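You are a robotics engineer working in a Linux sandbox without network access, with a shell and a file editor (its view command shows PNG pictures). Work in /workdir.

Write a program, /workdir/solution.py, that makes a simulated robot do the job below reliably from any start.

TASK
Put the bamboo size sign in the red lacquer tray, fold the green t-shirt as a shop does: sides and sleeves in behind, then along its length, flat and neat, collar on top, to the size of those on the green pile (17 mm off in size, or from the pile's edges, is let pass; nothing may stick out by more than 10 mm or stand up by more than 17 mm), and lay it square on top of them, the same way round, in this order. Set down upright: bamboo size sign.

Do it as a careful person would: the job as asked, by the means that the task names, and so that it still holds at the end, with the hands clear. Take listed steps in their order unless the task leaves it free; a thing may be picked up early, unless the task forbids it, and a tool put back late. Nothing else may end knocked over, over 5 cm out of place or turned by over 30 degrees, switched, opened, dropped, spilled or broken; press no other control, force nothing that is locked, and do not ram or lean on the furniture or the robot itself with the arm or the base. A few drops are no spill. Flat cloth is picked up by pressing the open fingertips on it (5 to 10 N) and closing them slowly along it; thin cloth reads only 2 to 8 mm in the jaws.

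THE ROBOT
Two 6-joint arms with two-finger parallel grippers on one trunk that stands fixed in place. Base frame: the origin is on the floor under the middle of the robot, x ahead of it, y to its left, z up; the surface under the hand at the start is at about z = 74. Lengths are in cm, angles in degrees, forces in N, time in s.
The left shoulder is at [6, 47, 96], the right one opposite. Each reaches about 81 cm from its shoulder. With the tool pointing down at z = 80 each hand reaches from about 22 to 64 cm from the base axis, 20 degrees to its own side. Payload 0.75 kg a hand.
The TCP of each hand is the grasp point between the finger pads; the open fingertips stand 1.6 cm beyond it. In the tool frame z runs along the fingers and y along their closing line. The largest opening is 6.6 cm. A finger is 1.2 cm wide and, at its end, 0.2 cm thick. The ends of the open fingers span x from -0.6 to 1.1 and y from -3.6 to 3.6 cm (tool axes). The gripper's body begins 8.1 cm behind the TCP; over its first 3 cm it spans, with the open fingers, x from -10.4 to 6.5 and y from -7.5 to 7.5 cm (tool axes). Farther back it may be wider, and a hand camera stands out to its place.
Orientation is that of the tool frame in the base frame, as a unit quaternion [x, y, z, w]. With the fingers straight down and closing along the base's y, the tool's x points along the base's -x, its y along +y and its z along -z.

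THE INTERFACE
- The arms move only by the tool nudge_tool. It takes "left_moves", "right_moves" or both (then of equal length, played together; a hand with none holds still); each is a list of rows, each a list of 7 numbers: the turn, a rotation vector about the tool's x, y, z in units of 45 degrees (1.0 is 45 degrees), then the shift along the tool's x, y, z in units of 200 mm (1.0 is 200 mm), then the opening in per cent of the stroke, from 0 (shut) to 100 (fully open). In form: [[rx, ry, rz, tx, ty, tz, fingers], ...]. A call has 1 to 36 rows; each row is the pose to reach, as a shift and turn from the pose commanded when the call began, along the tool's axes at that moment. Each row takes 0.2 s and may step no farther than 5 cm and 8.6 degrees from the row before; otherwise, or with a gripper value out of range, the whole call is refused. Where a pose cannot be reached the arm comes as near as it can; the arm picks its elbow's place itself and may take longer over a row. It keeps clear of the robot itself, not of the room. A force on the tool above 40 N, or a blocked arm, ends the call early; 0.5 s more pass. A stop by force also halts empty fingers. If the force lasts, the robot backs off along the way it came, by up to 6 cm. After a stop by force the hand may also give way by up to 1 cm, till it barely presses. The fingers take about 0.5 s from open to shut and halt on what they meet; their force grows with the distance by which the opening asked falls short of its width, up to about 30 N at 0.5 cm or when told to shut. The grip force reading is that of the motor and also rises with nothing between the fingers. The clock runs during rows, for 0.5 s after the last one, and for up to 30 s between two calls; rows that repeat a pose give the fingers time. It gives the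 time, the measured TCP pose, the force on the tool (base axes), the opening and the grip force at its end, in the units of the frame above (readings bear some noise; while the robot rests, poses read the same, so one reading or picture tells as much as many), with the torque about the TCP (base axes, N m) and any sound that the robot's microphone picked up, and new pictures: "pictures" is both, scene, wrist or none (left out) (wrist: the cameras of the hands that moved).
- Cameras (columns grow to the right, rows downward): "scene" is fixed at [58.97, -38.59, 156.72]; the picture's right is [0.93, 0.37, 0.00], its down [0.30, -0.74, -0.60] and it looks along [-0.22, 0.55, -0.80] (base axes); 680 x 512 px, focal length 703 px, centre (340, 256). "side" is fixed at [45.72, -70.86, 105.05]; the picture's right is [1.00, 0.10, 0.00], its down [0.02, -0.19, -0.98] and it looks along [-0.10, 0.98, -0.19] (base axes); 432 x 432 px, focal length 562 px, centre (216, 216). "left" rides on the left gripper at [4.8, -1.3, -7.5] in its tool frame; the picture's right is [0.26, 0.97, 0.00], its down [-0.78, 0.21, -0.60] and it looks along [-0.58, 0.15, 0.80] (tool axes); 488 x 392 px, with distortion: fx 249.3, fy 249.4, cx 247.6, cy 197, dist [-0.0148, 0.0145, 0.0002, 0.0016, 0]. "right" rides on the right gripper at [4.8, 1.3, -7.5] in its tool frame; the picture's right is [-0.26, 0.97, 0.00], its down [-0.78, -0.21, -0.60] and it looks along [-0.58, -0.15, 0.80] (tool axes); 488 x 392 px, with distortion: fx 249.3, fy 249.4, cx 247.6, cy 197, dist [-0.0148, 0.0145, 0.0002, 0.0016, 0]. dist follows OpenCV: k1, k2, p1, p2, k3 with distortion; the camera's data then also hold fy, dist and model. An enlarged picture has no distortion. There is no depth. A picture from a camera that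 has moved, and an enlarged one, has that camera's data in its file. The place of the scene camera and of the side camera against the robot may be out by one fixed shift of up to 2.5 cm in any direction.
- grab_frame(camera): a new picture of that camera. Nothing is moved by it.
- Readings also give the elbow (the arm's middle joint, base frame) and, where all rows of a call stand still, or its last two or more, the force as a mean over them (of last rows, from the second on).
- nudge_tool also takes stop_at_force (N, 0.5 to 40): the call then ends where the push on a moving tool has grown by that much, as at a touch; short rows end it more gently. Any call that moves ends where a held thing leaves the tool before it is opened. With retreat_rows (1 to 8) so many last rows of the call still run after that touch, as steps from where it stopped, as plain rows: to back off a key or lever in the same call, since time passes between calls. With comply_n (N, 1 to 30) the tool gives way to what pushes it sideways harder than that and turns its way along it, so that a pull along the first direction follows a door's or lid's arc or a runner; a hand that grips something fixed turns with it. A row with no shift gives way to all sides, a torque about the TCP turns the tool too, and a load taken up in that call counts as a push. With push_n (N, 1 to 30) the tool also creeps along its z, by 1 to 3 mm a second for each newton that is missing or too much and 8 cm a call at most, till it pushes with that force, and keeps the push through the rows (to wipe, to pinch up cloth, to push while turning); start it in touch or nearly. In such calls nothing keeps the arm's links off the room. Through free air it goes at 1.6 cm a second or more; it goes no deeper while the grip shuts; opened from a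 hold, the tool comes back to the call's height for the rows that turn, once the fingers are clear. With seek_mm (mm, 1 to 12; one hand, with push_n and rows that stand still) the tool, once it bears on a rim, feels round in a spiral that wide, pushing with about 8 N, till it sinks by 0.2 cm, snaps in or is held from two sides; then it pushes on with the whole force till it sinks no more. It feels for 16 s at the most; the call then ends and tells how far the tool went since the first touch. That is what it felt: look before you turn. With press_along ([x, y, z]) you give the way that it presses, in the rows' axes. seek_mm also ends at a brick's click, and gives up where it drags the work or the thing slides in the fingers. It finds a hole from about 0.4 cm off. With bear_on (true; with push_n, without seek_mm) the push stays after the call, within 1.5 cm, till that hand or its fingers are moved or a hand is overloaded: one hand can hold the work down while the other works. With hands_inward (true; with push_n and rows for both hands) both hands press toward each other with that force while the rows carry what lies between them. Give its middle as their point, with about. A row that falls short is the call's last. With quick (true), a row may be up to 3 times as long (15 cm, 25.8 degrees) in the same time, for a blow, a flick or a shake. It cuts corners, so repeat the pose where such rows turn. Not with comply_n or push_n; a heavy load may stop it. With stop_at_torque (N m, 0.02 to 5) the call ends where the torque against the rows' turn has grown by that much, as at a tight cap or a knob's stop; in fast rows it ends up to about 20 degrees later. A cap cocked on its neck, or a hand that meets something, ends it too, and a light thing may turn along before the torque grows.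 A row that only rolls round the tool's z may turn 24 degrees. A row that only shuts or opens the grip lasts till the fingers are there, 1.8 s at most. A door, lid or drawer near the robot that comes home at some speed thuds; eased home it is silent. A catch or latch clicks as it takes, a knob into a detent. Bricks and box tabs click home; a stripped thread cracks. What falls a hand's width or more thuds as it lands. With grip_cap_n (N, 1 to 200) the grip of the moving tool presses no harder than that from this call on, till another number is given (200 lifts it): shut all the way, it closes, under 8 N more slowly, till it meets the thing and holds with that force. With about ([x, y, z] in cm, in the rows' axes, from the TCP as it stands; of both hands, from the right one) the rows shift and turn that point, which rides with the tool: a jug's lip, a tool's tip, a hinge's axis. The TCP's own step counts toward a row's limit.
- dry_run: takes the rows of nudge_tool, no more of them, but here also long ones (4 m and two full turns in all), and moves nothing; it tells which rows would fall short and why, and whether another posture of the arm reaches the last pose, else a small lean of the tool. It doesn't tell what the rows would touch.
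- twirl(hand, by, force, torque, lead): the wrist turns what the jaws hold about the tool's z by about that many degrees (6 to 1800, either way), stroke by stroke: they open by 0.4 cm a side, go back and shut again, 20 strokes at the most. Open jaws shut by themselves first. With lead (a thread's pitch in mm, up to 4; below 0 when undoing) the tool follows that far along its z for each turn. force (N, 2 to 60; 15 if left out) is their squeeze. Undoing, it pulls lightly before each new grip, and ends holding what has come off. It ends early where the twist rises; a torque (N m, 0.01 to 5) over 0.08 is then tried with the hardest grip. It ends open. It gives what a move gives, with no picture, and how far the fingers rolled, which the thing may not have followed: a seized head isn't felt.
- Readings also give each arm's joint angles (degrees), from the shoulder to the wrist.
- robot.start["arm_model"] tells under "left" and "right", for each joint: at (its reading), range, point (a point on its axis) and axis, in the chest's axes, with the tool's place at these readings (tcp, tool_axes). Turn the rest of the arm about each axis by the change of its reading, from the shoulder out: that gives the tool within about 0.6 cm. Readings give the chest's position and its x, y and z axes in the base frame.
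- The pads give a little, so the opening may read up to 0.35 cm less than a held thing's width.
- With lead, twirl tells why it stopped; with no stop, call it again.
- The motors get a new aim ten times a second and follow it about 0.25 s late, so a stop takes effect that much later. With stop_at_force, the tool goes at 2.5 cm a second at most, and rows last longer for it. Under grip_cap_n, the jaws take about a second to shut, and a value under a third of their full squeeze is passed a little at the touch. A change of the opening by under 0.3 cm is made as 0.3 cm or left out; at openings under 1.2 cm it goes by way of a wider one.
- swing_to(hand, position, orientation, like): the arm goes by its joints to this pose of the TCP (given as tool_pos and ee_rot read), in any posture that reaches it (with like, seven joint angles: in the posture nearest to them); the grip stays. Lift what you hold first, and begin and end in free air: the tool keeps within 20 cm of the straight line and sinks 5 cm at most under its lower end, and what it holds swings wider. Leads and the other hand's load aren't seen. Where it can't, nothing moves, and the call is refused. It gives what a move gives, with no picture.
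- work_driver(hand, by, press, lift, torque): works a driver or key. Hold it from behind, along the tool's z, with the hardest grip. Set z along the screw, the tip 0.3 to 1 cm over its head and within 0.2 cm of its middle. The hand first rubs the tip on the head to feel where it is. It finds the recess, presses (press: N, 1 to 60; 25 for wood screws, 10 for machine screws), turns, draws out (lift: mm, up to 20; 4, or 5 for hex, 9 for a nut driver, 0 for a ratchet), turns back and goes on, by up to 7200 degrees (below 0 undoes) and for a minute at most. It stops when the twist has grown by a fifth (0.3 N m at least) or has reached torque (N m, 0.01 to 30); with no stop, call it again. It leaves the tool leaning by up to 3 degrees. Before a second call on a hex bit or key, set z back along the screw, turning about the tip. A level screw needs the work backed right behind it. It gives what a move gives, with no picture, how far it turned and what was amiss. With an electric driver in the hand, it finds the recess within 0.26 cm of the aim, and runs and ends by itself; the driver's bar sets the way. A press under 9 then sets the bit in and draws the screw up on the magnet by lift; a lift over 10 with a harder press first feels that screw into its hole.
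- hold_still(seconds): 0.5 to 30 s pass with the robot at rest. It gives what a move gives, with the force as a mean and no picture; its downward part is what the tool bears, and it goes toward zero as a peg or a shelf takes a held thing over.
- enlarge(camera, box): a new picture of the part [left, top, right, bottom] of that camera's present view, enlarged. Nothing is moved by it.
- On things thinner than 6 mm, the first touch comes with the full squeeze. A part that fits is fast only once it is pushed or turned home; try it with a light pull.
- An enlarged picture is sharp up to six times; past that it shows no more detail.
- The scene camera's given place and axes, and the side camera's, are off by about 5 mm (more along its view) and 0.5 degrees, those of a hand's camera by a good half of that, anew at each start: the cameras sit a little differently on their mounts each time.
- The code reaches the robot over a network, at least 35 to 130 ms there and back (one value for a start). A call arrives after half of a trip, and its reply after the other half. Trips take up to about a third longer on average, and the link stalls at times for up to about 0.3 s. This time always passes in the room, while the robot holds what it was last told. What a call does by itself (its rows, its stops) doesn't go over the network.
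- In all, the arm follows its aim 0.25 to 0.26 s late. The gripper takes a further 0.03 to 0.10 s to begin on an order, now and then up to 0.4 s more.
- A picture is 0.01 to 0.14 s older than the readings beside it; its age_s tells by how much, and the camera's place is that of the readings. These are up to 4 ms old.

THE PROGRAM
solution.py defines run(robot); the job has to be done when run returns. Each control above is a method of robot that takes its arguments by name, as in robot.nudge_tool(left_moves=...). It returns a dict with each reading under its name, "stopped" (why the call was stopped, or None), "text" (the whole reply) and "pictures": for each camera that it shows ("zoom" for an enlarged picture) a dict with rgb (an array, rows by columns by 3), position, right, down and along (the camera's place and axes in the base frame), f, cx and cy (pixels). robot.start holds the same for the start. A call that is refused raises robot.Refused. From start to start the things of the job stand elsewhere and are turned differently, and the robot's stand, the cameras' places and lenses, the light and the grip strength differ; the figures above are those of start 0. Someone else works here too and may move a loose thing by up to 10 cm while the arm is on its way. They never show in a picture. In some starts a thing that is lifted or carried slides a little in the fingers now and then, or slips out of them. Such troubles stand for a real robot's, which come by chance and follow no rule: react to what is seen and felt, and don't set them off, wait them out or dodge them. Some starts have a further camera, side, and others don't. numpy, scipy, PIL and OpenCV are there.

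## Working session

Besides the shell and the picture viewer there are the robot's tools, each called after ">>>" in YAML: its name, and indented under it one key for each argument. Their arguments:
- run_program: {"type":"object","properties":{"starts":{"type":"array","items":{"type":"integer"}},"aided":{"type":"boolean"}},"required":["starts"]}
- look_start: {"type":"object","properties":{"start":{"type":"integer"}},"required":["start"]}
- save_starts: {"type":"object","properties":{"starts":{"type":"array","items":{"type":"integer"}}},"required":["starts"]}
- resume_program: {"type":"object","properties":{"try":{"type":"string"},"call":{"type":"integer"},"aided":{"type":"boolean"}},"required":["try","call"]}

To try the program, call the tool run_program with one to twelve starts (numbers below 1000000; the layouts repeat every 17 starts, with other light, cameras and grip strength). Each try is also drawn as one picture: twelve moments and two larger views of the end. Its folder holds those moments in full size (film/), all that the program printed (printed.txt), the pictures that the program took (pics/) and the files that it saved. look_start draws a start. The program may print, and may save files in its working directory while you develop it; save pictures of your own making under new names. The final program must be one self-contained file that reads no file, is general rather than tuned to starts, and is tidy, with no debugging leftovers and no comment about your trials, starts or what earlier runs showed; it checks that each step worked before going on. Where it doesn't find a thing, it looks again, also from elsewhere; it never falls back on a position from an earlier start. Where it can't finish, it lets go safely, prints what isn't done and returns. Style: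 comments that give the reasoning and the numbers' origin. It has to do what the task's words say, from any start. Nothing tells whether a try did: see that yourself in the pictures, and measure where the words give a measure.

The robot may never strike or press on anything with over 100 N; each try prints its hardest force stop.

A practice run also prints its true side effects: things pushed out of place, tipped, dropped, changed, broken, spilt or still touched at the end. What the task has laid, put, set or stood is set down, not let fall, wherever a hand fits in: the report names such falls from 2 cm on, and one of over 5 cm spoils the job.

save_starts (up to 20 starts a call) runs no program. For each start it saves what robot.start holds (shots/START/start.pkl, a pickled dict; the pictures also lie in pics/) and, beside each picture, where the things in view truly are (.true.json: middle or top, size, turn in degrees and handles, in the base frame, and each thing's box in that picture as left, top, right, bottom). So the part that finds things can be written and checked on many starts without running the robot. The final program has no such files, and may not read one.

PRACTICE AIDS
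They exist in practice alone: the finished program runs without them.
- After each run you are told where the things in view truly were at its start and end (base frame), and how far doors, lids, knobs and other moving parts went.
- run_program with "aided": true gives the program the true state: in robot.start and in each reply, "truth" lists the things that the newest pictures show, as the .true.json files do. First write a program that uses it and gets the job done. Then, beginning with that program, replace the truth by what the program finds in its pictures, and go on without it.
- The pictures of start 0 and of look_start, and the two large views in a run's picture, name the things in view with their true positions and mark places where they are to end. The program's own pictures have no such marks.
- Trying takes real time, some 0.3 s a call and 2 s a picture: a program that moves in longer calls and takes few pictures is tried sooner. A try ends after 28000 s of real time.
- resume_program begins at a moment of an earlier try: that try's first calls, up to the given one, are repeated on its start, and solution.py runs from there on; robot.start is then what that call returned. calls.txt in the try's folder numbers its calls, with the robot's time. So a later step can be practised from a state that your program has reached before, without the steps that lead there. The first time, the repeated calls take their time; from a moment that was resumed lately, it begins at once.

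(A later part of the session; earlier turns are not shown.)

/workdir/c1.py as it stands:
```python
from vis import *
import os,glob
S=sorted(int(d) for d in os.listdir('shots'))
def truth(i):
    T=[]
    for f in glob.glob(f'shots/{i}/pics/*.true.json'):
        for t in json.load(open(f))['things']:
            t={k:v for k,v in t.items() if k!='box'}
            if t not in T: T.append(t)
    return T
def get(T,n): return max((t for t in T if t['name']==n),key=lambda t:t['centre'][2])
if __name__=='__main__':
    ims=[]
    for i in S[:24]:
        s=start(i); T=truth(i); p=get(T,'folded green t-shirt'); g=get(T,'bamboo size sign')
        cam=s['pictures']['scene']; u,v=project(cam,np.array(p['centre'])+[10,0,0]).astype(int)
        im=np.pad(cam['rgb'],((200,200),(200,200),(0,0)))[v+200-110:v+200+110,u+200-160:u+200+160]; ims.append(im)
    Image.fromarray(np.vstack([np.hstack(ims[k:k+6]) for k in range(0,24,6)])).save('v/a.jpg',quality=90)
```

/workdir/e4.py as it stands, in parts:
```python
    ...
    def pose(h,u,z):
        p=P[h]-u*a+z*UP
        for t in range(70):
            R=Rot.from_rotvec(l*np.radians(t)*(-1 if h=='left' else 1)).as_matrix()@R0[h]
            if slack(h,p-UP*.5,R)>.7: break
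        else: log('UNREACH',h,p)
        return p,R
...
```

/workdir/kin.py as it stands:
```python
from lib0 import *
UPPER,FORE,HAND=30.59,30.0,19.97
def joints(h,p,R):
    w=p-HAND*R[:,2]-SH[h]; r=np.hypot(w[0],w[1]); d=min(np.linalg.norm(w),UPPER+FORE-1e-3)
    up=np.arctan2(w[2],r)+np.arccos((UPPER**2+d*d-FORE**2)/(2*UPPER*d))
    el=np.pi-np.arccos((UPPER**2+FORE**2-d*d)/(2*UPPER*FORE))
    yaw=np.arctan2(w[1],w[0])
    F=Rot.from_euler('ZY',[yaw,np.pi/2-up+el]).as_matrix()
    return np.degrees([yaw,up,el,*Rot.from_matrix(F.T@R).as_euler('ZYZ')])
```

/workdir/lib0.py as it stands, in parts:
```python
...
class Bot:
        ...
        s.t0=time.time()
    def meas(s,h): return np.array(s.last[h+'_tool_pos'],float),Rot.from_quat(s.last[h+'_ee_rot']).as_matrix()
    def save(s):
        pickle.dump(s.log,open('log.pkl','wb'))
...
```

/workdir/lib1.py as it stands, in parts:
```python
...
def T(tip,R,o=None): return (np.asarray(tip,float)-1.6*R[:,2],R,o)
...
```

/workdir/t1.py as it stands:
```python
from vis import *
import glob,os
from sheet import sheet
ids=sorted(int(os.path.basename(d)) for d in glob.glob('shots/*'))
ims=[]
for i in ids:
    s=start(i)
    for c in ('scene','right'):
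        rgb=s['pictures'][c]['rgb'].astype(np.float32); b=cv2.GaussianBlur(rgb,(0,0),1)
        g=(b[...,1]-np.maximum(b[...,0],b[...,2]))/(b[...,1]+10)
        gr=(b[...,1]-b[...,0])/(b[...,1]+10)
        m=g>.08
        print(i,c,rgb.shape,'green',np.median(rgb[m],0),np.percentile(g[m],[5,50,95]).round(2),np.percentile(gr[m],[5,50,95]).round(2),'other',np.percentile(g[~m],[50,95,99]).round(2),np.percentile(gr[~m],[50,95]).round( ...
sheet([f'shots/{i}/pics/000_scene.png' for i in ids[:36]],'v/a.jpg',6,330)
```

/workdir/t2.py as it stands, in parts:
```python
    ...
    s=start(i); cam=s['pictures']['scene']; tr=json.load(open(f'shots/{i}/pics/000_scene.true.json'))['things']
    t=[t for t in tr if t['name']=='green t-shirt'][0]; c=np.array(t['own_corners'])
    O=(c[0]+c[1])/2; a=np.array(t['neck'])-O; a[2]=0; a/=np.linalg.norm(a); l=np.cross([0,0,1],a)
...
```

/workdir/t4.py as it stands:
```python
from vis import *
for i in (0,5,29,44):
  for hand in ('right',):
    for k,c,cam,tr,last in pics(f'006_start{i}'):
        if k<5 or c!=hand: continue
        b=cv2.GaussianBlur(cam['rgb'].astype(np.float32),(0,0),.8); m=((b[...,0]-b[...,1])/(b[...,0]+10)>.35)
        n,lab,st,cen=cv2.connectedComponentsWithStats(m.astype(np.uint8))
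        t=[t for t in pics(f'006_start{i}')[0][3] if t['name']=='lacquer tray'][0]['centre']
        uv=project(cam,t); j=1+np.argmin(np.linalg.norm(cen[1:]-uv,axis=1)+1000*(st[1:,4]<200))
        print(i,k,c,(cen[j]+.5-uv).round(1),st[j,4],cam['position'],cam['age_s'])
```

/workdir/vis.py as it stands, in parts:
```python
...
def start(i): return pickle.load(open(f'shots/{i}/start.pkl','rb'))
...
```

```bash
cd /workdir && mkdir -p old && mv e1.py e2.py e3.py e4.py t1.py t2.py t4.py old/ && cat > p0_head.py <<'E'
"""Move the size sign to the tray, fold the t-shirt and lay it on the pile.

Plan: the sign goes to the tray. The shirt is slid a quarter turn, so that each
hand has one end of it. Lifted along the first fold line and laid down the other
way, it lies on its face with one side folded in. The second side is folded over,
the strip is slid another quarter turn, and its collar half is folded onto the hem
half. The left hand then draws the packet onto the pile.

Lengths are in cm and angles in degrees, in the base frame. A hand's pose is that of
the point between its fingertips.
"""
import cv2
import numpy as np
from scipy.spatial import cKDTree
from scipy.spatial.transform import Rotation

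HANDS = ("left", "right")
TABLE = 74.0
UP = np.array([0.0, 0.0, 1.0])


class Failed(Exception):
    """A step can't be finished; the text says why."""


# ---------------------------------------------------------------- geometry

def vec(*values):
    return np.array(values, float)


def at(point, z):
    return vec(point[0], point[1], z)


def heading(angle):
    return vec(np.cos(np.radians(angle)), np.sin(np.radians(angle)), 0)


def bearing(v):
    return np.degrees(np.arctan2(v[1], v[0]))


def wrap(angle, period=360):
    return (angle + period / 2) % period - period / 2


def about(axis, angle):
    return Rotation.from_rotvec(axis / np.linalg.norm(axis) * np.radians(angle)).as_matrix()


def lean(angle, toward):
    """The turn that makes hanging fingers point `angle` toward the bearing `toward`."""
    return about(np.cross(heading(toward), UP), angle)


def down(yaw):
    """Fingers straight down, closing across the bearing `yaw`; the camera looks along it."""
    return about(UP, yaw) @ np.diag([-1.0, 1.0, -1.0])


E
cat > p1_vis.py <<'E'
# ---------------------------------------------------------------- seeing

def mirrored(half):
    """A closed anticlockwise outline from its left half, listed from the hem to the neck."""
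    return [(a, -b) for a, b in half] + half[-2::-1]


def rectangle(length, width):
    return mirrored([(-length / 2, 0), (-length / 2, width / 2), (length / 2, width / 2), (length / 2, 0)])


# Measured outlines. The shirt's is (along, across) from the middle of its hem: hem
# corner, armpit, both ends of the cuff, shoulder seam, collar.
SHIRT = mirrored([(0, 0), (0, 16.7), (27.2, 16.25), (25.8, 20.1), (34.9, 25.4), (41.4, 13.9),
                  (44.3, 6.4), (45.4, 5.1), (44.3, 2.7), (44.0, 0)])
# A shirt of the pile, from its middle; it is 22.9 x 18.9 x 2.1 overall.
FOLDED = mirrored([(-11.3, 0), (-11.3, 8.3), (-10.3, 9.3), (8.7, 9.3), (10.2, 6.4), (11.3, 5.1),
                   (10.2, 2.7), (9.9, 0)])
FOLDED_LENGTH, FOLDED_WIDTH = 22.9, 18.9
PILE_TOP = TABLE + 4.2
SIGN_LENGTH, SIGN_THICKNESS, SIGN_HEIGHT = 9.0, 3.0, 5.5
TRAY_LENGTH, TRAY_WIDTH, TRAY_RIM, TRAY_FLOOR = 15.6, 10.0, 1.3, 0.5


class Shape:
    """An upright prism of one colour: outline points with outward normals, heights, a pose."""

    def __init__(self, colour, points, normals, levels, pose=(0, 0, 0)):
        self.colour, self.points, self.normals, self.levels = colour, points, normals, levels
        self.pose = vec(*pose)
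        self.tree = cKDTree(points)

    @classmethod
    def polygon(cls, colour, corners, levels):
        points, normals = [], []
        for p, q in zip(np.array(corners), np.array(corners[1:])):
            length = np.linalg.norm(q - p)
            steps = int(length / 0.15) + 1
            points += [p + (q - p) * (k + 0.5) / steps for k in range(steps)]
            normals += [vec(q[1] - p[1], p[0] - q[0]) / length] * steps
        return cls(colour, np.array(points), np.array(normals), levels)

    def part(self, wanted=lambda along, across: along < np.inf):
        """A copy, with only the stretch of the outline that is wanted."""
        keep = wanted(*self.points.T)
        return Shape(self.colour, self.points[keep], self.normals[keep], self.levels, self.pose)

    @property
    def yaw(self):
        return self.pose[2]

    def point(self, along=0.0, across=0.0, z=TABLE):
        return at(self.pose, z) + along * heading(self.yaw) + across * heading(self.yaw + 90)

    def local(self, points):
        return (points[..., :2] - self.pose[:2]) @ self.axes()

    def axes(self):
        c, s, _ = heading(self.yaw)
        return np.array([[c, -s], [s, c]])

    def graze(self, origin, rays):
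        """How far each ray passes outside the prism (0 on its silhouette), where, the normal
        there, and how far that place lies beside the nearest stretch of the outline."""
        reach = (np.array(self.levels)[:, None] - origin[2]) / rays[:, 2]
        hits = origin + reach[..., None] * rays
        local = self.local(hits)
        distance, nearest = self.tree.query(local)
        normals = self.normals[nearest]
        outward = ((local - self.points[nearest]) * normals).sum(-1)
        best = np.argmin(np.copysign(distance, outward), 0), np.arange(len(rays))
        beside = np.sqrt(np.maximum(distance[best] ** 2 - outward[best] ** 2, 0))
        return outward[best], hits[best], normals[best] @ self.axes().T, beside


def table_colour(picture):
    """The grey of the table and wall in this camera, which gives its colour cast and brightness."""
    rgb = picture["rgb"][::4, ::4].reshape(-1, 3).astype(np.float32)
    grey = rgb[np.ptp(rgb, axis=1) < 0.18 * rgb.max(1)]
    return np.median(grey[grey[:, 1] > 0.65 * np.percentile(grey[:, 1], 90)], 0)


class View:
    """A picture sorted into colours, with its camera.

    `error` is how far the camera truly lies from where it is read: a shift, and a turn about
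    `pivot`. It is expected within `spread` (cm, degrees) of the value first given.
    """

    def __init__(self, picture, grey, pivot, spread, error=None):
        self.picture, self.pivot = picture, pivot
        self.spread = np.repeat(spread, 3)
        self.expected = np.zeros(6) if error is None else error
        self.error = self.expected.copy()
        self.lens = np.array([[picture["f"], 0, picture["cx"] - 0.5],
                              [0, picture.get("fy", picture["f"]), picture["cy"] - 0.5], [0, 0, 1]])
        self.distortion = np.array(picture.get("dist", np.zeros(5)), float)
        r, g, b = cv2.split(cv2.GaussianBlur(picture["rgb"].astype(np.float32), (0, 0), 0.9) / grey)
        # Each threshold lies about halfway between the thing and the table. Of the warm
        # colours, the lacquer has a hue of 0.06, the tea towel 0.14 and the bamboo 0.6.
        warm = (r - b) / (r + 0.06) - 0.27
        hue = (g - b) / np.maximum(r - b, 0.02)
        self.strength = {"green": (g - np.maximum(r, (r + b) / 2)) / (g + 0.06) - 0.11,
                         "red": warm, "wood": warm}
        self.masks = {"green": self.cleaned(self.strength["green"] > 0),
                      "red": self.cleaned((warm > 0) & (cv2.medianBlur(hue, 5) < 0.11)),
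                      "wood": self.cleaned((warm > 0) & (hue > 0.42))}
        self.white = (np.minimum(r, b) > 0.9) & (self.strength["green"] < 0)
        # The robot is black, and hides what is behind it.
        dark = (np.maximum(r, g) < 0.48) & ~self.masks["green"] & ~self.masks["red"] & ~self.masks["wood"]
        dark = cv2.morphologyEx(dark.astype(np.uint8), cv2.MORPH_OPEN, np.ones((5, 5)))
        self.hidden = cv2.dilate(dark, np.ones((9, 9))) > 0
        self.hidden[:3] = self.hidden[-3:] = self.hidden[:, :3] = self.hidden[:, -3:] = True
        self.traced = {}

    @staticmethod
    def cleaned(mask):
        """The mask without specks and holes (the print, the label)."""
        mask = cv2.morphologyEx(mask.astype(np.uint8), cv2.MORPH_OPEN, np.ones((3, 3)))
        contours = cv2.findContours(mask, cv2.RETR_EXTERNAL, cv2.CHAIN_APPROX_NONE)[0]
        large = [c for c in contours if cv2.contourArea(c) > 120]
        return cv2.drawContours(np.zeros_like(mask), large, -1, 1, -1) > 0

    def camera(self):
        """The camera's corrected place, and its axes as columns."""
        turn = cv2.Rodrigues(np.radians(self.error[3:]))[0]
        axes = np.column_stack([self.picture[k] for k in ("right", "down", "along")])
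        return self.pivot + self.error[:3] + turn @ (self.picture["position"] - self.pivot), turn @ axes

    def unproject(self, pixels):
        """Rays through pixels, in the camera's axes."""
        if not len(pixels):
            return np.zeros((0, 3))
        flat = cv2.undistortPoints(np.array(pixels, float)[:, None], self.lens, self.distortion)[:, 0]
        return np.column_stack([flat, np.ones(len(flat))])

    def trace(self, colour):
        """Rays through the unhidden edge of a colour, and through the pixels just outside it."""
        if colour not in self.traced:
            mask = self.masks[colour].astype(np.uint8)
            edge, outside = [np.zeros((0, 2))], [np.zeros((0, 2))]
            for contour in cv2.findContours(mask, cv2.RETR_EXTERNAL, cv2.CHAIN_APPROX_NONE)[0]:
                p = contour[:, 0]
                out = (np.roll(p, -4, 0) - np.roll(p, 4, 0))[:, ::-1] * vec(-1, 1)
                out /= np.maximum(np.linalg.norm(out, axis=1, keepdims=True), 1e-6)
                keep = ~self.hidden[p[:, 1], p[:, 0]] & (np.arange(len(p)) % 2 == 0)
                p, out = p[keep], out[keep]
                q = np.rint(p + out).astype(int)
                here, there = (self.strength[colour][s[:, 1], s[:, 0]] for s in (p, q))
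                p = p + (q - p) * np.clip(here / np.maximum(here - there, 1e-3), 0, 1)[:, None]
                edge.append(p)
                outside.append(p + out)
            edge, outside = self.unproject(np.vstack(edge)), self.unproject(np.vstack(outside))
            falling = edge @ self.camera()[1][2] < -0.3 * np.linalg.norm(edge, axis=1)
            self.traced[colour] = edge[falling], outside[falling]
        return self.traced[colour]

    def on_plane(self, rays, z):
        origin, axes = self.camera()
        rays = rays @ axes.T
        return origin[:2] + rays[:, :2] * ((z - origin[2]) / rays[:, 2])[:, None]

    def evidence(self, colour, points):
        """For each point: 1 if it shows the colour, -1 if another, 0 if it isn't seen."""
        origin, axes = self.camera()
        seen = (points - origin) @ axes @ self.lens.T
        depth = np.maximum(seen[..., 2], 1e-3)
        rows, columns = self.hidden.shape
        u = np.clip(np.rint(seen[..., 0] / depth), 0, columns - 1).astype(int)
        v = np.clip(np.rint(seen[..., 1] / depth), 0, rows - 1).astype(int)
        return np.where(self.hidden[v, u], 0, np.where(self.masks[colour][v, u], 1, -1))


def search(views, shape, yaws, step=0.5):
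    """Set the shape to the place on the table that matches it best; return the match (1 at most)."""
    x, y = np.meshgrid(np.arange(-15, 110, step), np.arange(-75, 95, step), indexing="ij")
    grid = np.stack([x, y, np.full_like(x, np.mean(shape.levels))], -1)
    votes = np.array([v.evidence(shape.colour, grid) for v in views])
    seen = (votes.sum(0) / np.maximum(np.abs(votes).sum(0), 1)).astype(np.float32)
    middle = (shape.points.min(0) + shape.points.max(0)) / 2
    border = round(2.5 / step)
    half = int(np.linalg.norm(shape.points - middle, axis=1).max() / step) + border
    best = -np.inf, None
    for yaw in yaws:
        shape.pose = vec(0, 0, yaw)
        outline = np.rint((shape.points - middle) @ shape.axes().T / step + half).astype(np.int32)
        inside = cv2.fillPoly(np.zeros((2 * half + 1,) * 2, np.float32), [outline[:, ::-1].copy()], 1)
        around = cv2.dilate(inside, np.ones((2 * border + 1,) * 2)) - inside
        match = cv2.matchTemplate(seen, (inside / inside.sum() - around / around.sum()) / 2, cv2.TM_CCORR)
        i, j = np.unravel_index(match.argmax(), match.shape)
        if match[i, j] > best[0]:
            best = match[i, j], vec(*(grid[i + half, j + half, :2] - shape.axes() @ middle), yaw)
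    shape.pose = best[1]
    return best[0]


def adjust(views, free, fixed=(), scales=(3, 1.5, 0.8, 0.4, 0.2, 0.15), drift=(10, 10, 30)):
    """Move the free shapes and the cameras till the silhouettes meet the edges in the pictures.

    Gauss-Newton steps with Cauchy weights of a shrinking scale (cm); `drift` is how far the
    shapes are expected to move. Returns the share of each shape's outline that edges confirm.
    """
    shapes = [*free, *fixed]
    first = [s.pose.copy() for s in free]
    spread = np.concatenate([v.spread for v in views] + [drift] * len(free))
    confirmed = {}
    for scale in np.repeat(scales, 3):
        offset = np.concatenate([v.error - v.expected for v in views] + [s.pose - p for s, p in zip(free, first)])
        matrix, slope = np.diag(spread ** -2.0), offset / spread ** 2
        confirmed = {s: [np.full((1, 2), 1e3)] for s in shapes}
        for i, view in enumerate(views):
            origin, axes = view.camera()
            for colour in {s.colour for s in shapes}:
                rays = view.trace(colour)[0] @ axes.T
                if not len(rays):
                    continue
                alike = [s for s in shapes if s.colour == colour]
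                grazes = [s.graze(origin, rays) for s in alike]
                owner = np.argmin([np.copysign(np.hypot(g[0], g[3]), g[0]) for g in grazes], 0)
                for k, (shape, (miss, hit, normal, beside)) in enumerate(zip(alike, grazes)):
                    use = (owner == k) & (beside < 0.4) & (np.abs(miss) < 3 * scale)
                    miss, hit, normal, ray = miss[use], hit[use], normal[use], rays[use]
                    push = np.column_stack([normal, -(normal * ray[:, :2]).sum(1) / ray[:, 2]])
                    jacobian = np.zeros((len(miss), len(spread)))
                    jacobian[:, 6 * i:6 * i + 3] = push
                    jacobian[:, 6 * i + 3:6 * i + 6] = np.radians(np.cross(hit - view.pivot, push))
                    if shape in free:
                        j = 6 * len(views) + 3 * free.index(shape)
                        arm = hit[:, :2] - shape.pose[:2]
                        jacobian[:, j:j + 2] = -normal
                        jacobian[:, j + 2] = np.radians(arm[:, 1] * normal[:, 0] - arm[:, 0] * normal[:, 1])
                    # Neighbouring edge points err together, so each counts as if 0.4 cm uncertain.
                    weight = 1 / (1 + (miss / scale) ** 2) / (0.4 ** 2 + (3 * scale) ** 2) / (push ** 2).sum(1)
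                    matrix += jacobian.T @ (jacobian * weight[:, None])
                    slope += jacobian.T @ (weight * miss)
                    confirmed[shape].append(shape.local(hit))
        step = -np.linalg.solve(matrix, slope)
        for i, view in enumerate(views):
            view.error += step[6 * i:6 * i + 6]
        for shape, change in zip(free, step[6 * len(views):].reshape(-1, 3)):
            shape.pose += change
    return [np.mean(cKDTree(np.vstack(confirmed[s])).query(s.points)[0] < 0.7) for s in shapes]


def flat_shirt():
    return Shape.polygon("green", SHIRT, [TABLE + 0.25])


def folded_shirt(top):
    return Shape.polygon("green", FOLDED, [top - 1.6, top - 0.6])


def tray_shape():
    return Shape.polygon("red", rectangle(TRAY_LENGTH, TRAY_WIDTH), [TABLE, TABLE + TRAY_RIM])


def sign_shape(foot):
    return Shape.polygon("wood", rectangle(SIGN_LENGTH, SIGN_THICKNESS), foot + np.linspace(0, SIGN_HEIGHT, 12))


E
cat > c2.py <<'E'
from c1 import S,truth,get,start
from PIL import Image
import time,sys
exec(open('p0_head.py').read()+open('p1_vis.py').read())
def tip(s,h):
    return np.array(s[h+'_tool_pos'])+1.6*Rotation.from_quat(s[h+'_ee_rot']).as_matrix()[:,2]
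def true_shapes(T):
    sh,p1,p0,tr,sg=flat_shirt(),folded_shirt(PILE_TOP),folded_shirt(PILE_TOP-2.1),tray_shape(),sign_shape(PILE_TOP)
    t=get(T,'green t-shirt'); c=np.array(t['own_corners']); O=(c[0]+c[1])/2; sh.pose=vec(O[0],O[1],bearing(np.array(t['neck'])-O))
    F=sorted((t for t in T if t['name']=='folded green t-shirt'),key=lambda t:-t['centre'][2])
    for s,t in zip((p1,p0),F): s.pose=vec(*t['centre'][:2],t['yaw']+90)
    for s,n in ((tr,'lacquer tray'),(sg,'bamboo size sign')):
        t=get(T,n); s.pose=vec(*t['centre'][:2],t['yaw'])
    return [sh,p1,p0,tr,sg]
def px(v,P):
    o,a=v.camera(); d=(P-o)@a; d=d[d[:,2]>1]
    if not len(d): return np.zeros((0,2))
    d=d[np.abs(d[:,:2]/d[:,2:]).max(1)<1.3]
    if not len(d): return np.zeros((0,2))
    return cv2.projectPoints(d,np.zeros(3),np.zeros(3),v.lens,v.distortion)[0][:,0]
def draw(v,shapes,k=1):
    im=cv2.resize(v.picture['rgb'],None,fx=k,fy=k,interpolation=cv2.INTER_CUBIC)
    def dots(P,c):
        for u,w in np.rint((P+.5)*k-.5).astype(int):
            if 0<=u<im.shape[1] and 0<=w<im.shape[0]: im[w,u]=c
    for s in shapes:
        for z in {s.levels[0],s.levels[-1]}:
            P=s.points[::2]@s.axes().T+s.pose[:2]; dots(px(v,np.column_stack([P,np.full(len(P),z)])),(255,0,255))
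    o,a=v.camera()
    for c,col in (('green',(255,255,0)),('red',(0,255,255)),('wood',(0,0,255))):
        r=v.trace(c)[0]
        if len(r): dots(px(v,o+10*r@a.T),col)
    return im
if __name__=='__main__':
    R={k:[] for k in range(5)}; ims=[]
    for i in S:
        s=start(i); T=true_shapes(truth(i)); t0=time.time(); o=f'{i:3}'
        for c in('scene','left','right'):
            p=s['pictures'][c]; v=View(p,table_colour(p),tip(s,c) if c!='scene' else np.array(p['position']),(.7,2.5) if c!='scene' else (1.5,.5))
            q=adjust([v],[],T); o+=f' {c[0]} {v.error.round(1)}'
            org,ax=v.camera()
            for col in('green','red','wood'):
                rays=v.trace(col)[0]@ax.T
                if not len(rays): continue
                al=[x for x in T if x.colour==col]; G=[x.graze(org,rays) for x in al]; own=np.argmin([np.copysign(np.hypot(g[0],g[3]),g[0]) for g in G],0)
                if c!='left' or q[0]>.1:
                  for k,(x,g) in enumerate(zip(al,G)):
                    u=(own==k)&(abs(g[0])<1.5)&(g[3]<1); R[T.index(x)].append(np.column_stack([x.local(g[1][u]),g[1][u,2]>np.mean(x.levels)]))
            if i in(0,5,8) : ims.append(cv2.resize(draw(v,T),(640,490)))
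        print(o,f'{time.time()-t0:.2f}')
    Image.fromarray(np.vstack([np.hstack(ims[k:k+3]) for k in (0,3,6)])).save('v/b.jpg',quality=90)
    im=np.zeros((1100,1900,3),np.float32)
    for k,(ox,oy,sc) in enumerate(((30,550,20),(1250,260,22),(1250,800,22),(1720,200,20),(1720,600,30))):
        P=np.vstack(R[k])
        for x,y,up in P: im[int(oy-y*sc),int(ox+x*sc)]+=(60,60,0) if up else (0,60,60)
        for x,y in T[k].points: im[int(oy-y*sc),int(ox+x*sc)]=(255,0,0)
    Image.fromarray(np.clip(im,0,255).astype(np.uint8)).save('v/a.png')
E
python3 c2.py
```

```text
  0 s [ 1.5 -0.4 -0.4  0.  -0.2  0.6] l [-0.2 -0.3  1.   0.4  1.   1.9] r [-0.4  0.   0.4  0.1 -0.6  0.1] 0.17
  1 s [-0.3  0.9 -0.8  0.2  0.1  0.4] l [ 0.1  0.1  0.2 -3.  -0.4  1.2] r [-1.  -0.   0.3  1.9  1.3  1.5] 0.11
  2 s [ 1.   1.  -0.7  0.2 -0.1  0.4] l [ 1.3  0.6  0.2 -3.5  5.3  4.3] r [-0.3 -0.1 -0.   1.6  0.4 -1.7] 0.11
  3 s [ 0.3  0.7 -0.9 -0.3  0.4 -0.1] l [ 0.7 -0.2  0.3  2.  -1.9 -4.6] r [ 0.1 -1.1  0.  -2.8  2.6 -0.6] 0.13
  4 s [ 0.9  0.4  0.  -0.1  0.2  0.1] l [ 0.9  0.4 -0.   2.4  2.1  0.2] r [ 0.3 -0.1 -0.1 -0.6 -1.5 -1.6] 0.13
  5 s [-1.1  0.6 -0.1 -0.3  0.1  0.3] l [ 0.1 -0.   0.6  0.2  1.3 -0.6] r [-0.6  0.   0.7  0.4  0.9  2.1] 0.15
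  6 s [-0.8  0.2 -1.   0.4  0.1  0.7] l [ 0.1  0.3  0.6 -0.6  1.4  1.7] r [-0.5 -0.3 -0.  -0.7  1.  -1.5] 0.13
  7 s [ 1.6  1.3 -0.2 -0.4 -0.1  0.6] l [ 0.5  0.7  0.5  4.  -1.  -2.7] r [-0.9  0.9  0.2  2.7 -2.2 -0.6] 0.14
  8 s [ 0.3 -0.5 -0.5  0.  -0.1  0.3] l [ 0.4 -0.8  0.3 -3.5  1.   1.9] r [ 0.4  0.2  0.2  1.7 -1.9 -0.8] 0.13
  9 s [ 0.7  0.5 -0.7 -0.2  0.4 -0.1] l [ 0.4  0.6  0.1 -1.2  0.7  1.6] r [ 0.4 -0.3 -0.7 -0.9 -1.4  1.7] 0.12
 10 s [-0.6  0.9  0.6  0.4  0.2  0.4] l [-0.1 -0.4  0.9 -1.3  1.5 -1.5] r [ 0.   0.3 -0.1 -0.2 -2.5  1.2] 0.12
 11 s [ 0.8 -0.8 -0.5 -0.1  0.3  0.4] l [ 0.7 -0.  -0.2 -2.1 -0.7  0.8] r [ 0.2 -0.2  0.1  0.3  0.2 -0.3] 0.13
 12 s [ 0.1 -0.1 -0.6  0.4  0.2  0.4] l [ 0.6  0.   0.5 -1.4  0.3  3.7] r [ 0.2 -0.2 -0.1 -1.8 -1.9 -0. ] 0.13
 13 s [ 1.1 -1.  -0.4 -0.3  0.  -0.4] l [-0.1 -0.2  0.5 -3.5 -1.1  2.7] r [ 0.4 -0.5  0.2 -2.9 -0.8  2.8] 0.13
 14 s [ 0.6 -0.  -0.5  0.4 -0.1  0.4] l [ 0.2 -0.3  0.4 -0.1  1.3 -1.8] r [ 0.3 -0.   0.2 -1.6 -1.  -2.3] 0.15
 15 s [ 0.2  0.3 -0.7 -0.2  0.2  0.5] l [-0.4 -0.5  0.8  2.6  0.3 -0.3] r [-0.3 -0.1  0.4 -0.4 -1.8 -5.2] 0.15
 16 s [ 0.8  0.2  0.8 -0.2 -0.2  0.2] l [ 0.5  0.1  0.   1.4  0.3 -5.1] r [-0.7  0.2  0.2  1.3  1.6  2.7] 0.13
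 17 s [ 1.5 -0.1 -1.5  0.2 -0.1  0.4] l [ 0.3 -0.3  0.7  0.2  1.2  1.8] r [ 0.5 -0.3 -0.1 -0.2 -0.6  1.6] 0.14
 18 s [-1.2  0.3 -0.5  0.3 -0.1  0.5] l [ 0.  -0.5  0.3 -1.1  0.8  1.1] r [ 0.4  0.5 -0.2  0.9  1.3  1.6] 0.14
 19 s [ 0.7 -0.1 -1.5  0.2  0.2  0.2] l [ 0.3 -0.1  0.6 -1.6  4.6  3.8] r [-0.2 -0.2  0.1  1.7 -0.3 -1.5] 0.12
 22 s [ 0.5  1.1 -0.  -0.1  0.1  0. ] l [ 0.4  0.2  0.7 -0.2  1.8  0.2] r [ 0.4 -0.1  0.6  0.7  0.7  2.4] 0.12
 24 s [ 1.  -0.3 -0.4 -0.4  0.3  0.4] l [ 0.9  0.8 -0.   3.  -1.2 -1.5] r [-0.6  0.8  0.3  2.2 -2.3 -0.8] 0.13
 25 s [-0.6 -0.4 -0.7 -0.2 -0.2  0.4] l [ 0.2 -0.   0.6 -5.   0.4  0.5] r [ 0.2  0.2  0.2  1.9 -2.  -0.1] 0.11Traceback (most recent call last):
  File "/workdir/c2.py", line 37, in <module>
    s=start(i); T=true_shapes(truth(i)); t0=time.time(); o=f'{i:3}'
                  ~~~~~~~~~~~^^^^^^^^^^
  File "/workdir/c2.py", line 13, in true_shapes
    t=get(T,n); s.pose=vec(*t['centre'][:2],t['yaw'])
  File "/workdir/c1.py", line 11, in get
    def get(T,n): return max((t for t in T if t['name']==n),key=lambda t:t['centre'][2])
                         ~~~^^^^^^^^^^^^^^^^^^^^^^^^^^^^^^^^^^^^^^^^^^^^^^^^^^^^^^^^^^^^
ValueError: max() iterable argument is empty
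```

View /workdir/v/a.png

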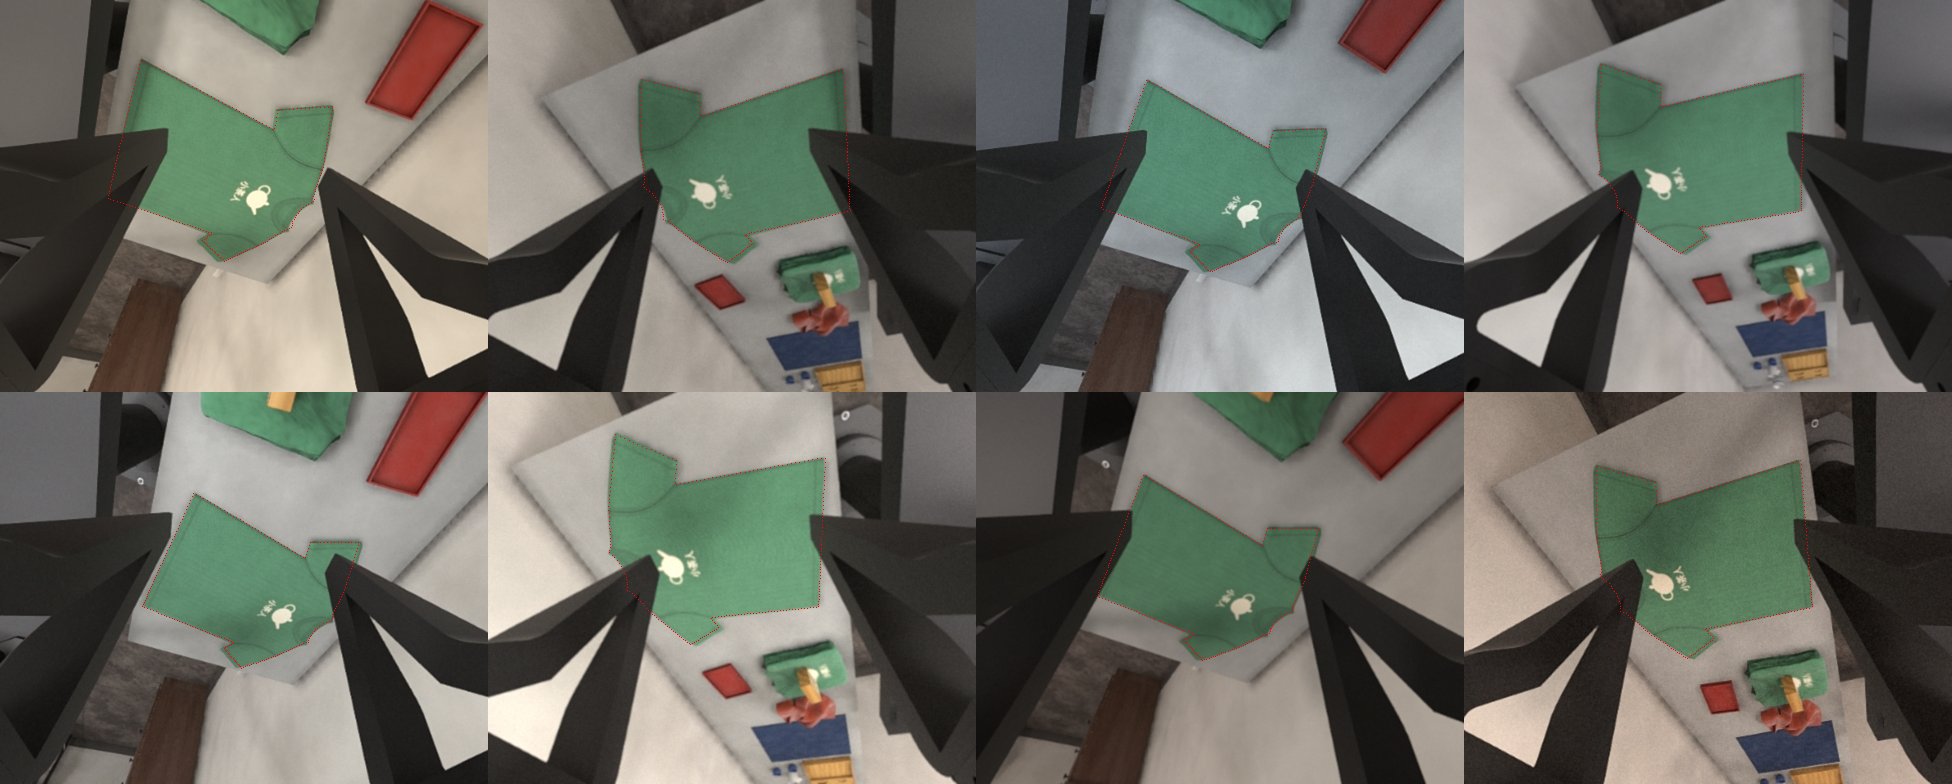

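View /workdir/v/b.jpg

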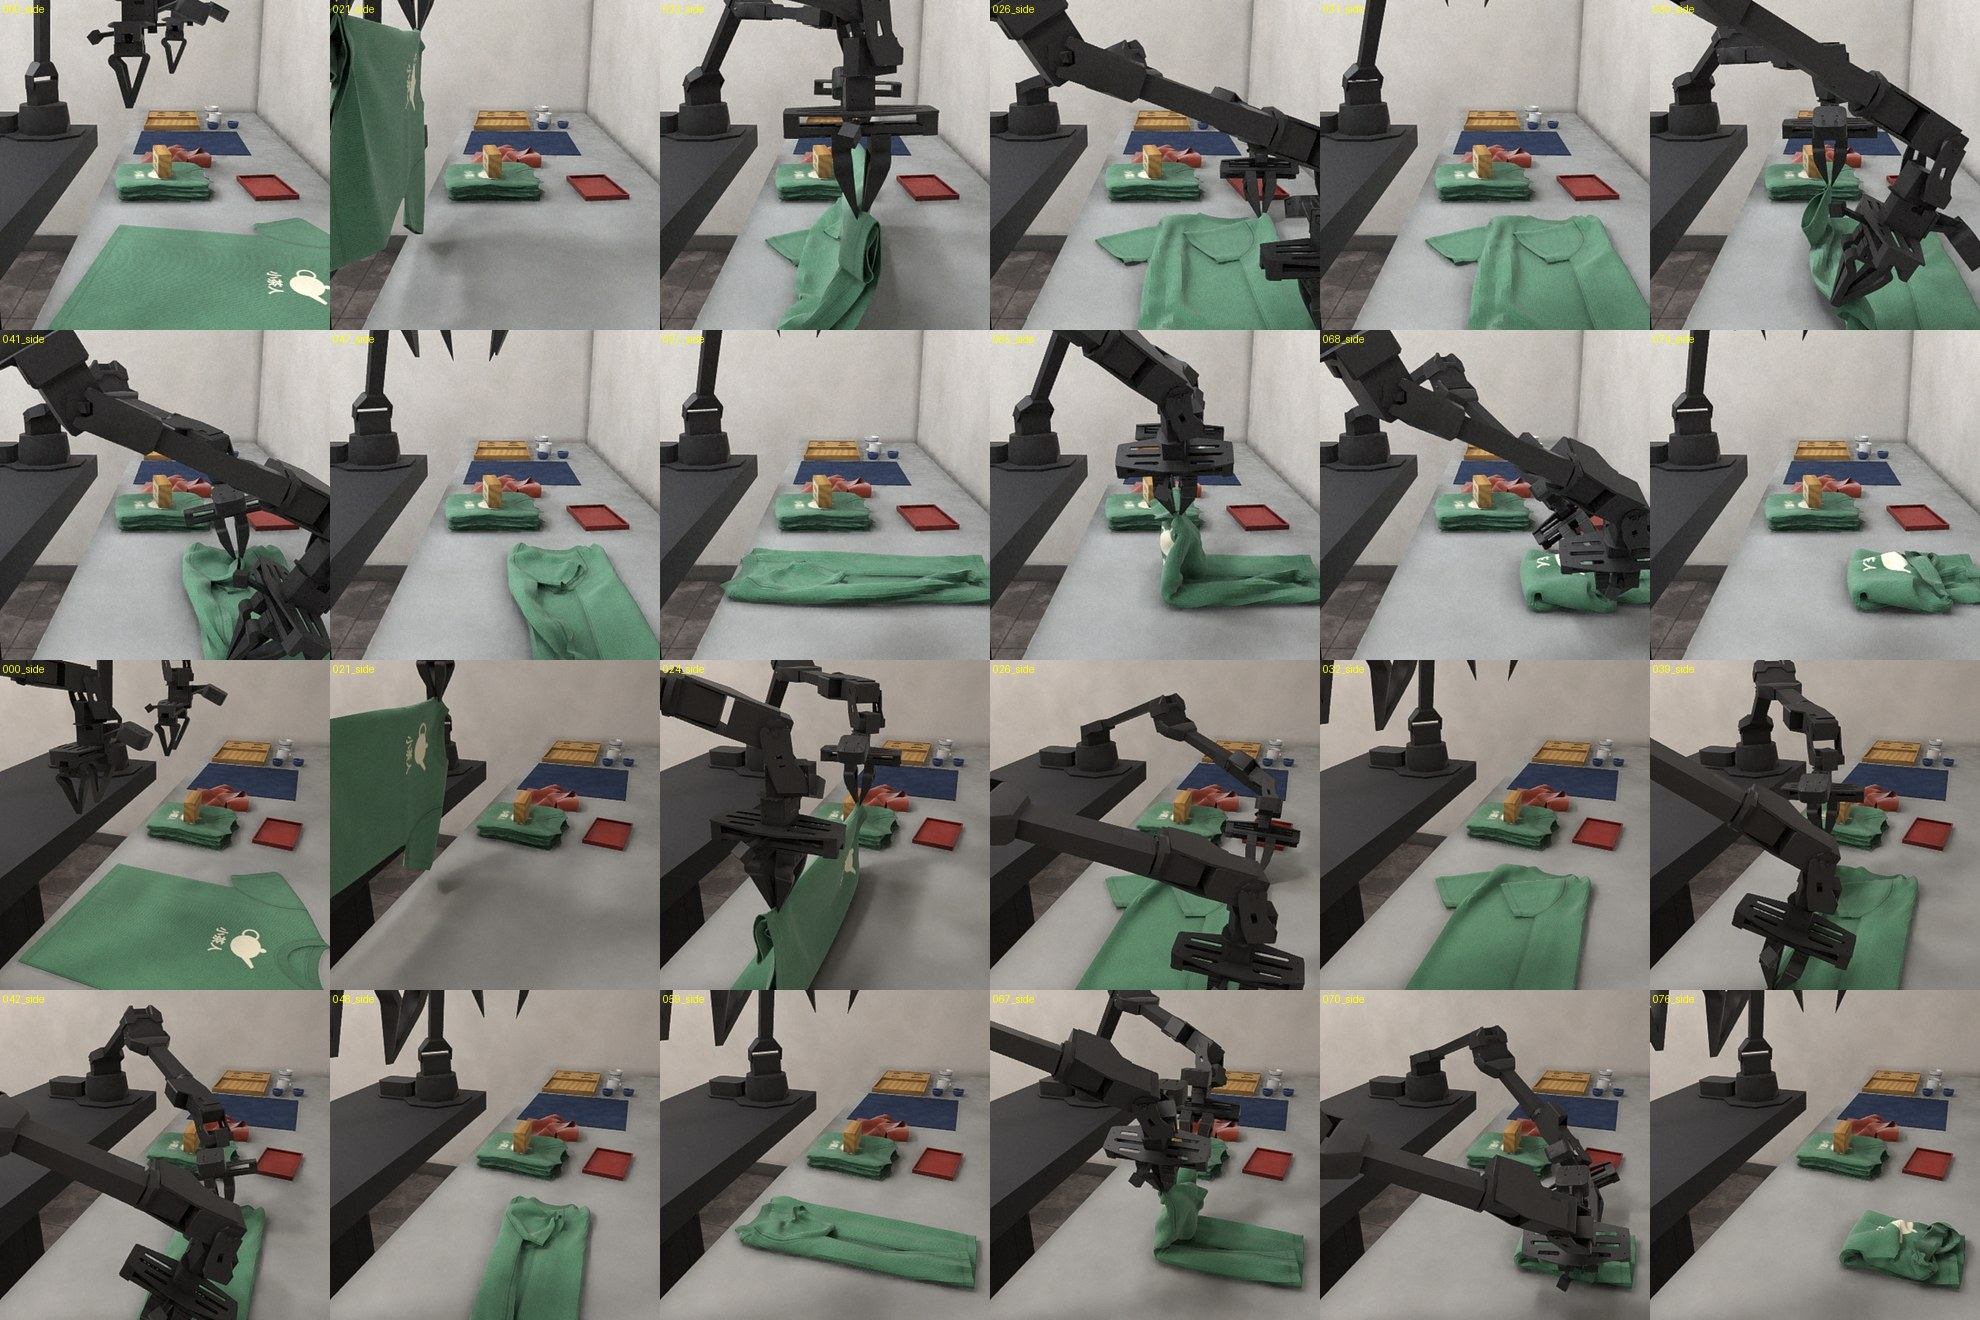

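```bash
cd /workdir && sed -i 's/^    for i in S:$/    for i in S[:23]:/' c2.py && python3 c2.py | tail -1
```

```text
 25 s [-0.6 -0.4 -0.7 -0.2 -0.2  0.4] l [ 0.2 -0.   0.6 -5.   0.4  0.5] r [ 0.2  0.2  0.2  1.9 -2.  -0.1] 0.11
```

View /workdir/v/a.png

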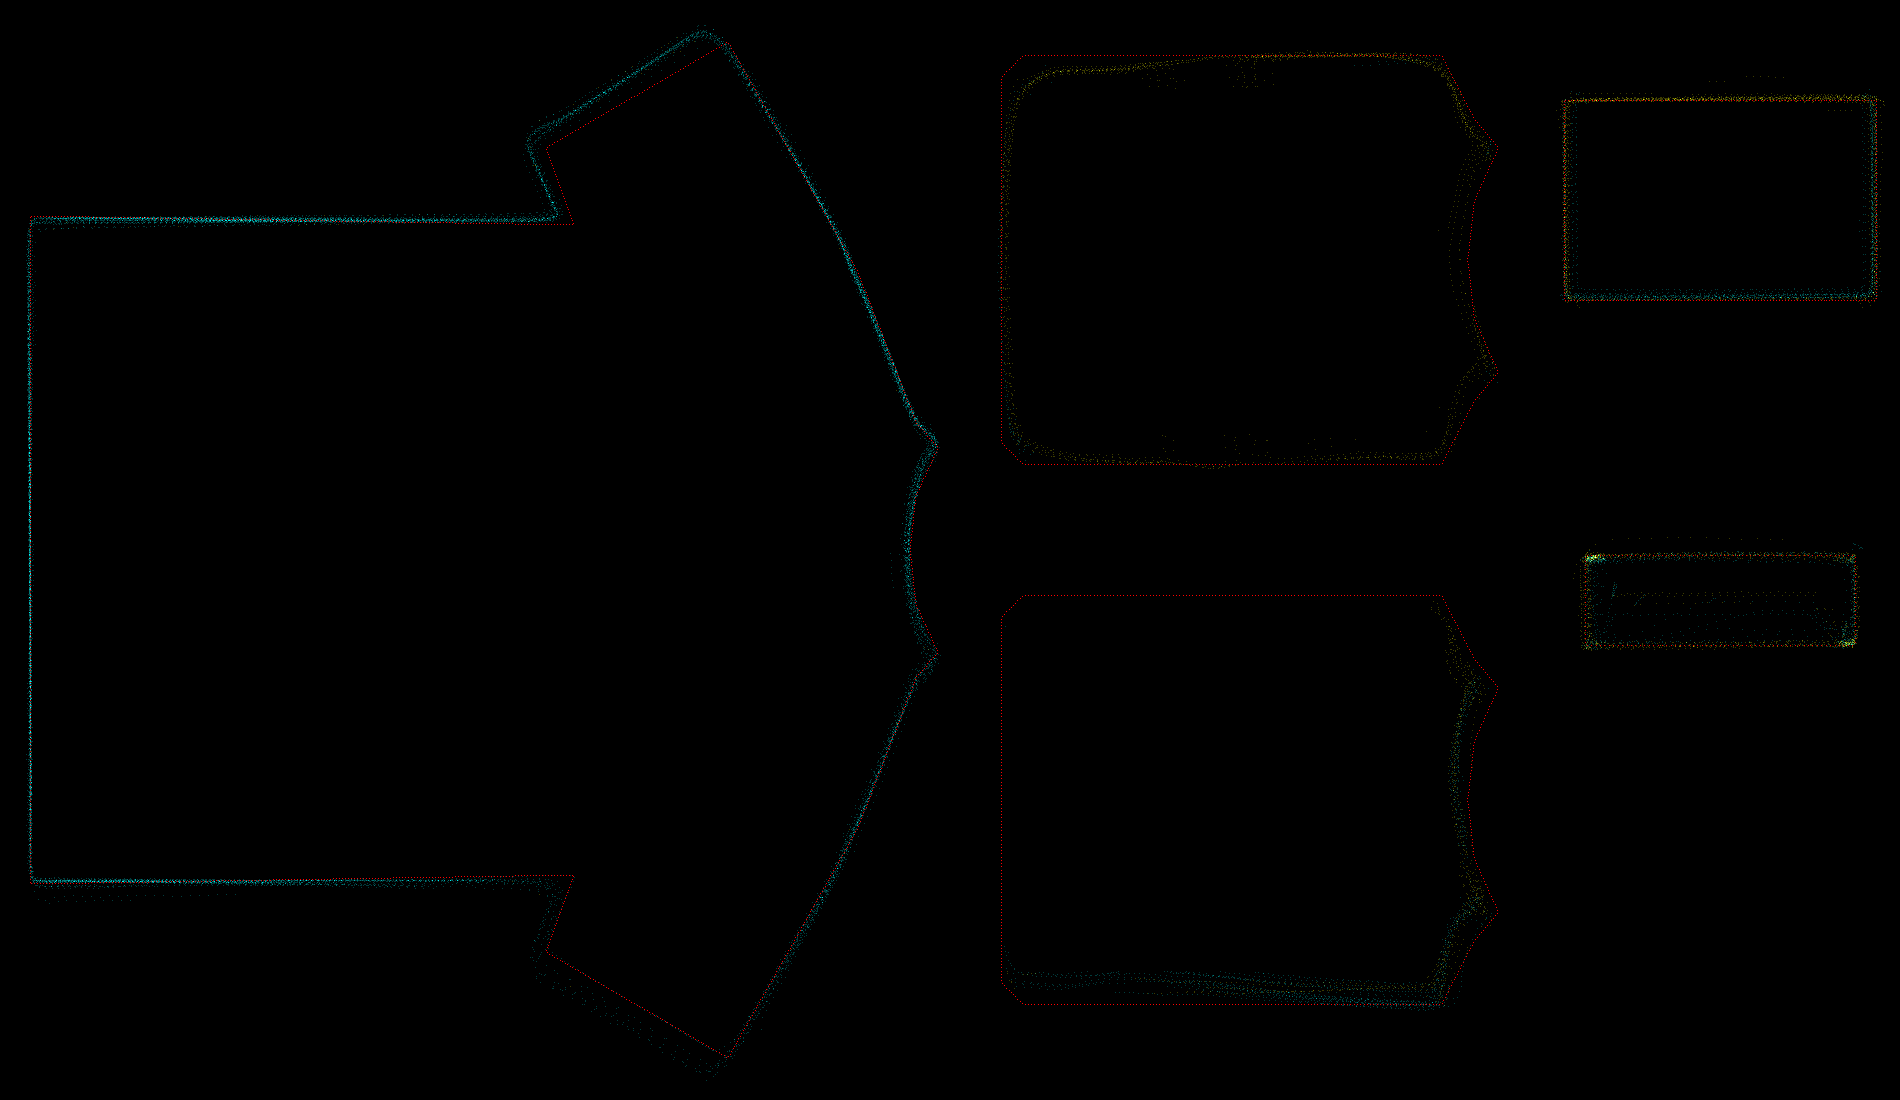

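```bash
cd /workdir && python3 - <<'E'
s=open('p1_vis.py').read()
a=s.index("SHIRT = mirrored"); b=s.index("FOLDED_LENGTH, FOLDED")
s=s[:a]+'''SHIRT = mirrored([(0, 0), (0, 16.55), (26.4, 16.55), (24.8, 20.7), (33.7, 26.0), (34.85, 25.1),
                  (40.4, 15.6), (44.25, 6.5), (45.3, 5.35), (44.35, 3.2), (43.8, 0)])
# A shirt of the pile, from its middle, with its collar ahead; it is 22.9 x 18.9 x 2.1 overall.
FOLDED = [(-11.05, 0), (-10.6, -8.2), (-7.7, -9.0), (-1.4, -9.2), (8.6, -8.9), (9.6, -5.7), (10.8, -5.0),
          (9.7, -2.7), (9.3, 0), (9.7, 2.7), (10.9, 5.1), (9.9, 5.9), (8.6, 8.8), (5.5, 9.3), (-1.4, 9.25),
          (-5.9, 8.7), (-8.9, 8.55), (-10.5, 7.7), (-11.05, 0)]
'''+s[b:]
open('p1_vis.py','w').write(s)
E
cat > c3.py <<'E'
from c2 import *
s=start(0); ims=[]
x,y=np.meshgrid(np.arange(80,10,-.2),np.arange(55,-45,-.2),indexing='ij'); G=np.stack([x,y,np.full_like(x,75)],-1)
def virt(h,p,R):
    pic=dict(s['pictures'][h]); R0=Rotation.from_quat(s[h+'_ee_rot']).as_matrix(); M=R@R0.T
    pic['position']=p+M@(pic['position']-tip(s,h))
    for k in('right','down','along'): pic[k]=M@pic[k]
    return View(pic,table_colour(pic),p,(1,1)).evidence('green',G)!=0
for L,R in (((vec(34,38,115),down(-90)),(vec(44,-36,113),down(85))),((vec(34,36,116),lean(-10,-90)@down(-90)),(vec(40,-38,114),down(80))),((vec(33,40,117),lean(-6,-90)@down(-88)),(vec(40,-40,114),down(78))),((vec(32,41,117),down(-85)),(vec(40,-36,114),down(76)))):
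    im=np.stack([virt('left',*L)*160,virt('right',*R)*160,0*x],-1).astype(np.uint8).copy()
    def poly(P): cv2.polylines(im,[np.int32([[(55-b)*5,(80-a)*5] for a,b in P])],True,(255,255,255))
    for i in(0,8,12):
        for t in true_shapes(truth(i))[:4]: poly(t.points@t.axes().T+t.pose[:2])
    for P in ([(43,16),(62,16),(62,-29),(43,-29)],[(21,6),(66,6),(66,-13),(21,-13)]): cv2.polylines(im,[np.int32([[(55-b)*5,(80-a)*5] for a,b in P])],True,(0,0,255))
    ims.append(im)
Image.fromarray(np.vstack([np.hstack(ims[:2]),np.hstack(ims[2:])])).save('v/a.png')
import kin
for h,p,R in(('left',vec(33,40,117),lean(-6,-90)@down(-88)),('left',vec(34,36,116),lean(-10,-90)@down(-90)),('right',vec(40,-38,114),down(80))): print(kin.joints(h,p-1.6*R[:,2],R).round())
E
python3 c3.py
```

```text
[-19.  88.  65.   6. 115.  72.]
[-28.  83.  62.  10. 116.  66.]
[ 15.  77.  58.   0. 109. -65.]
```

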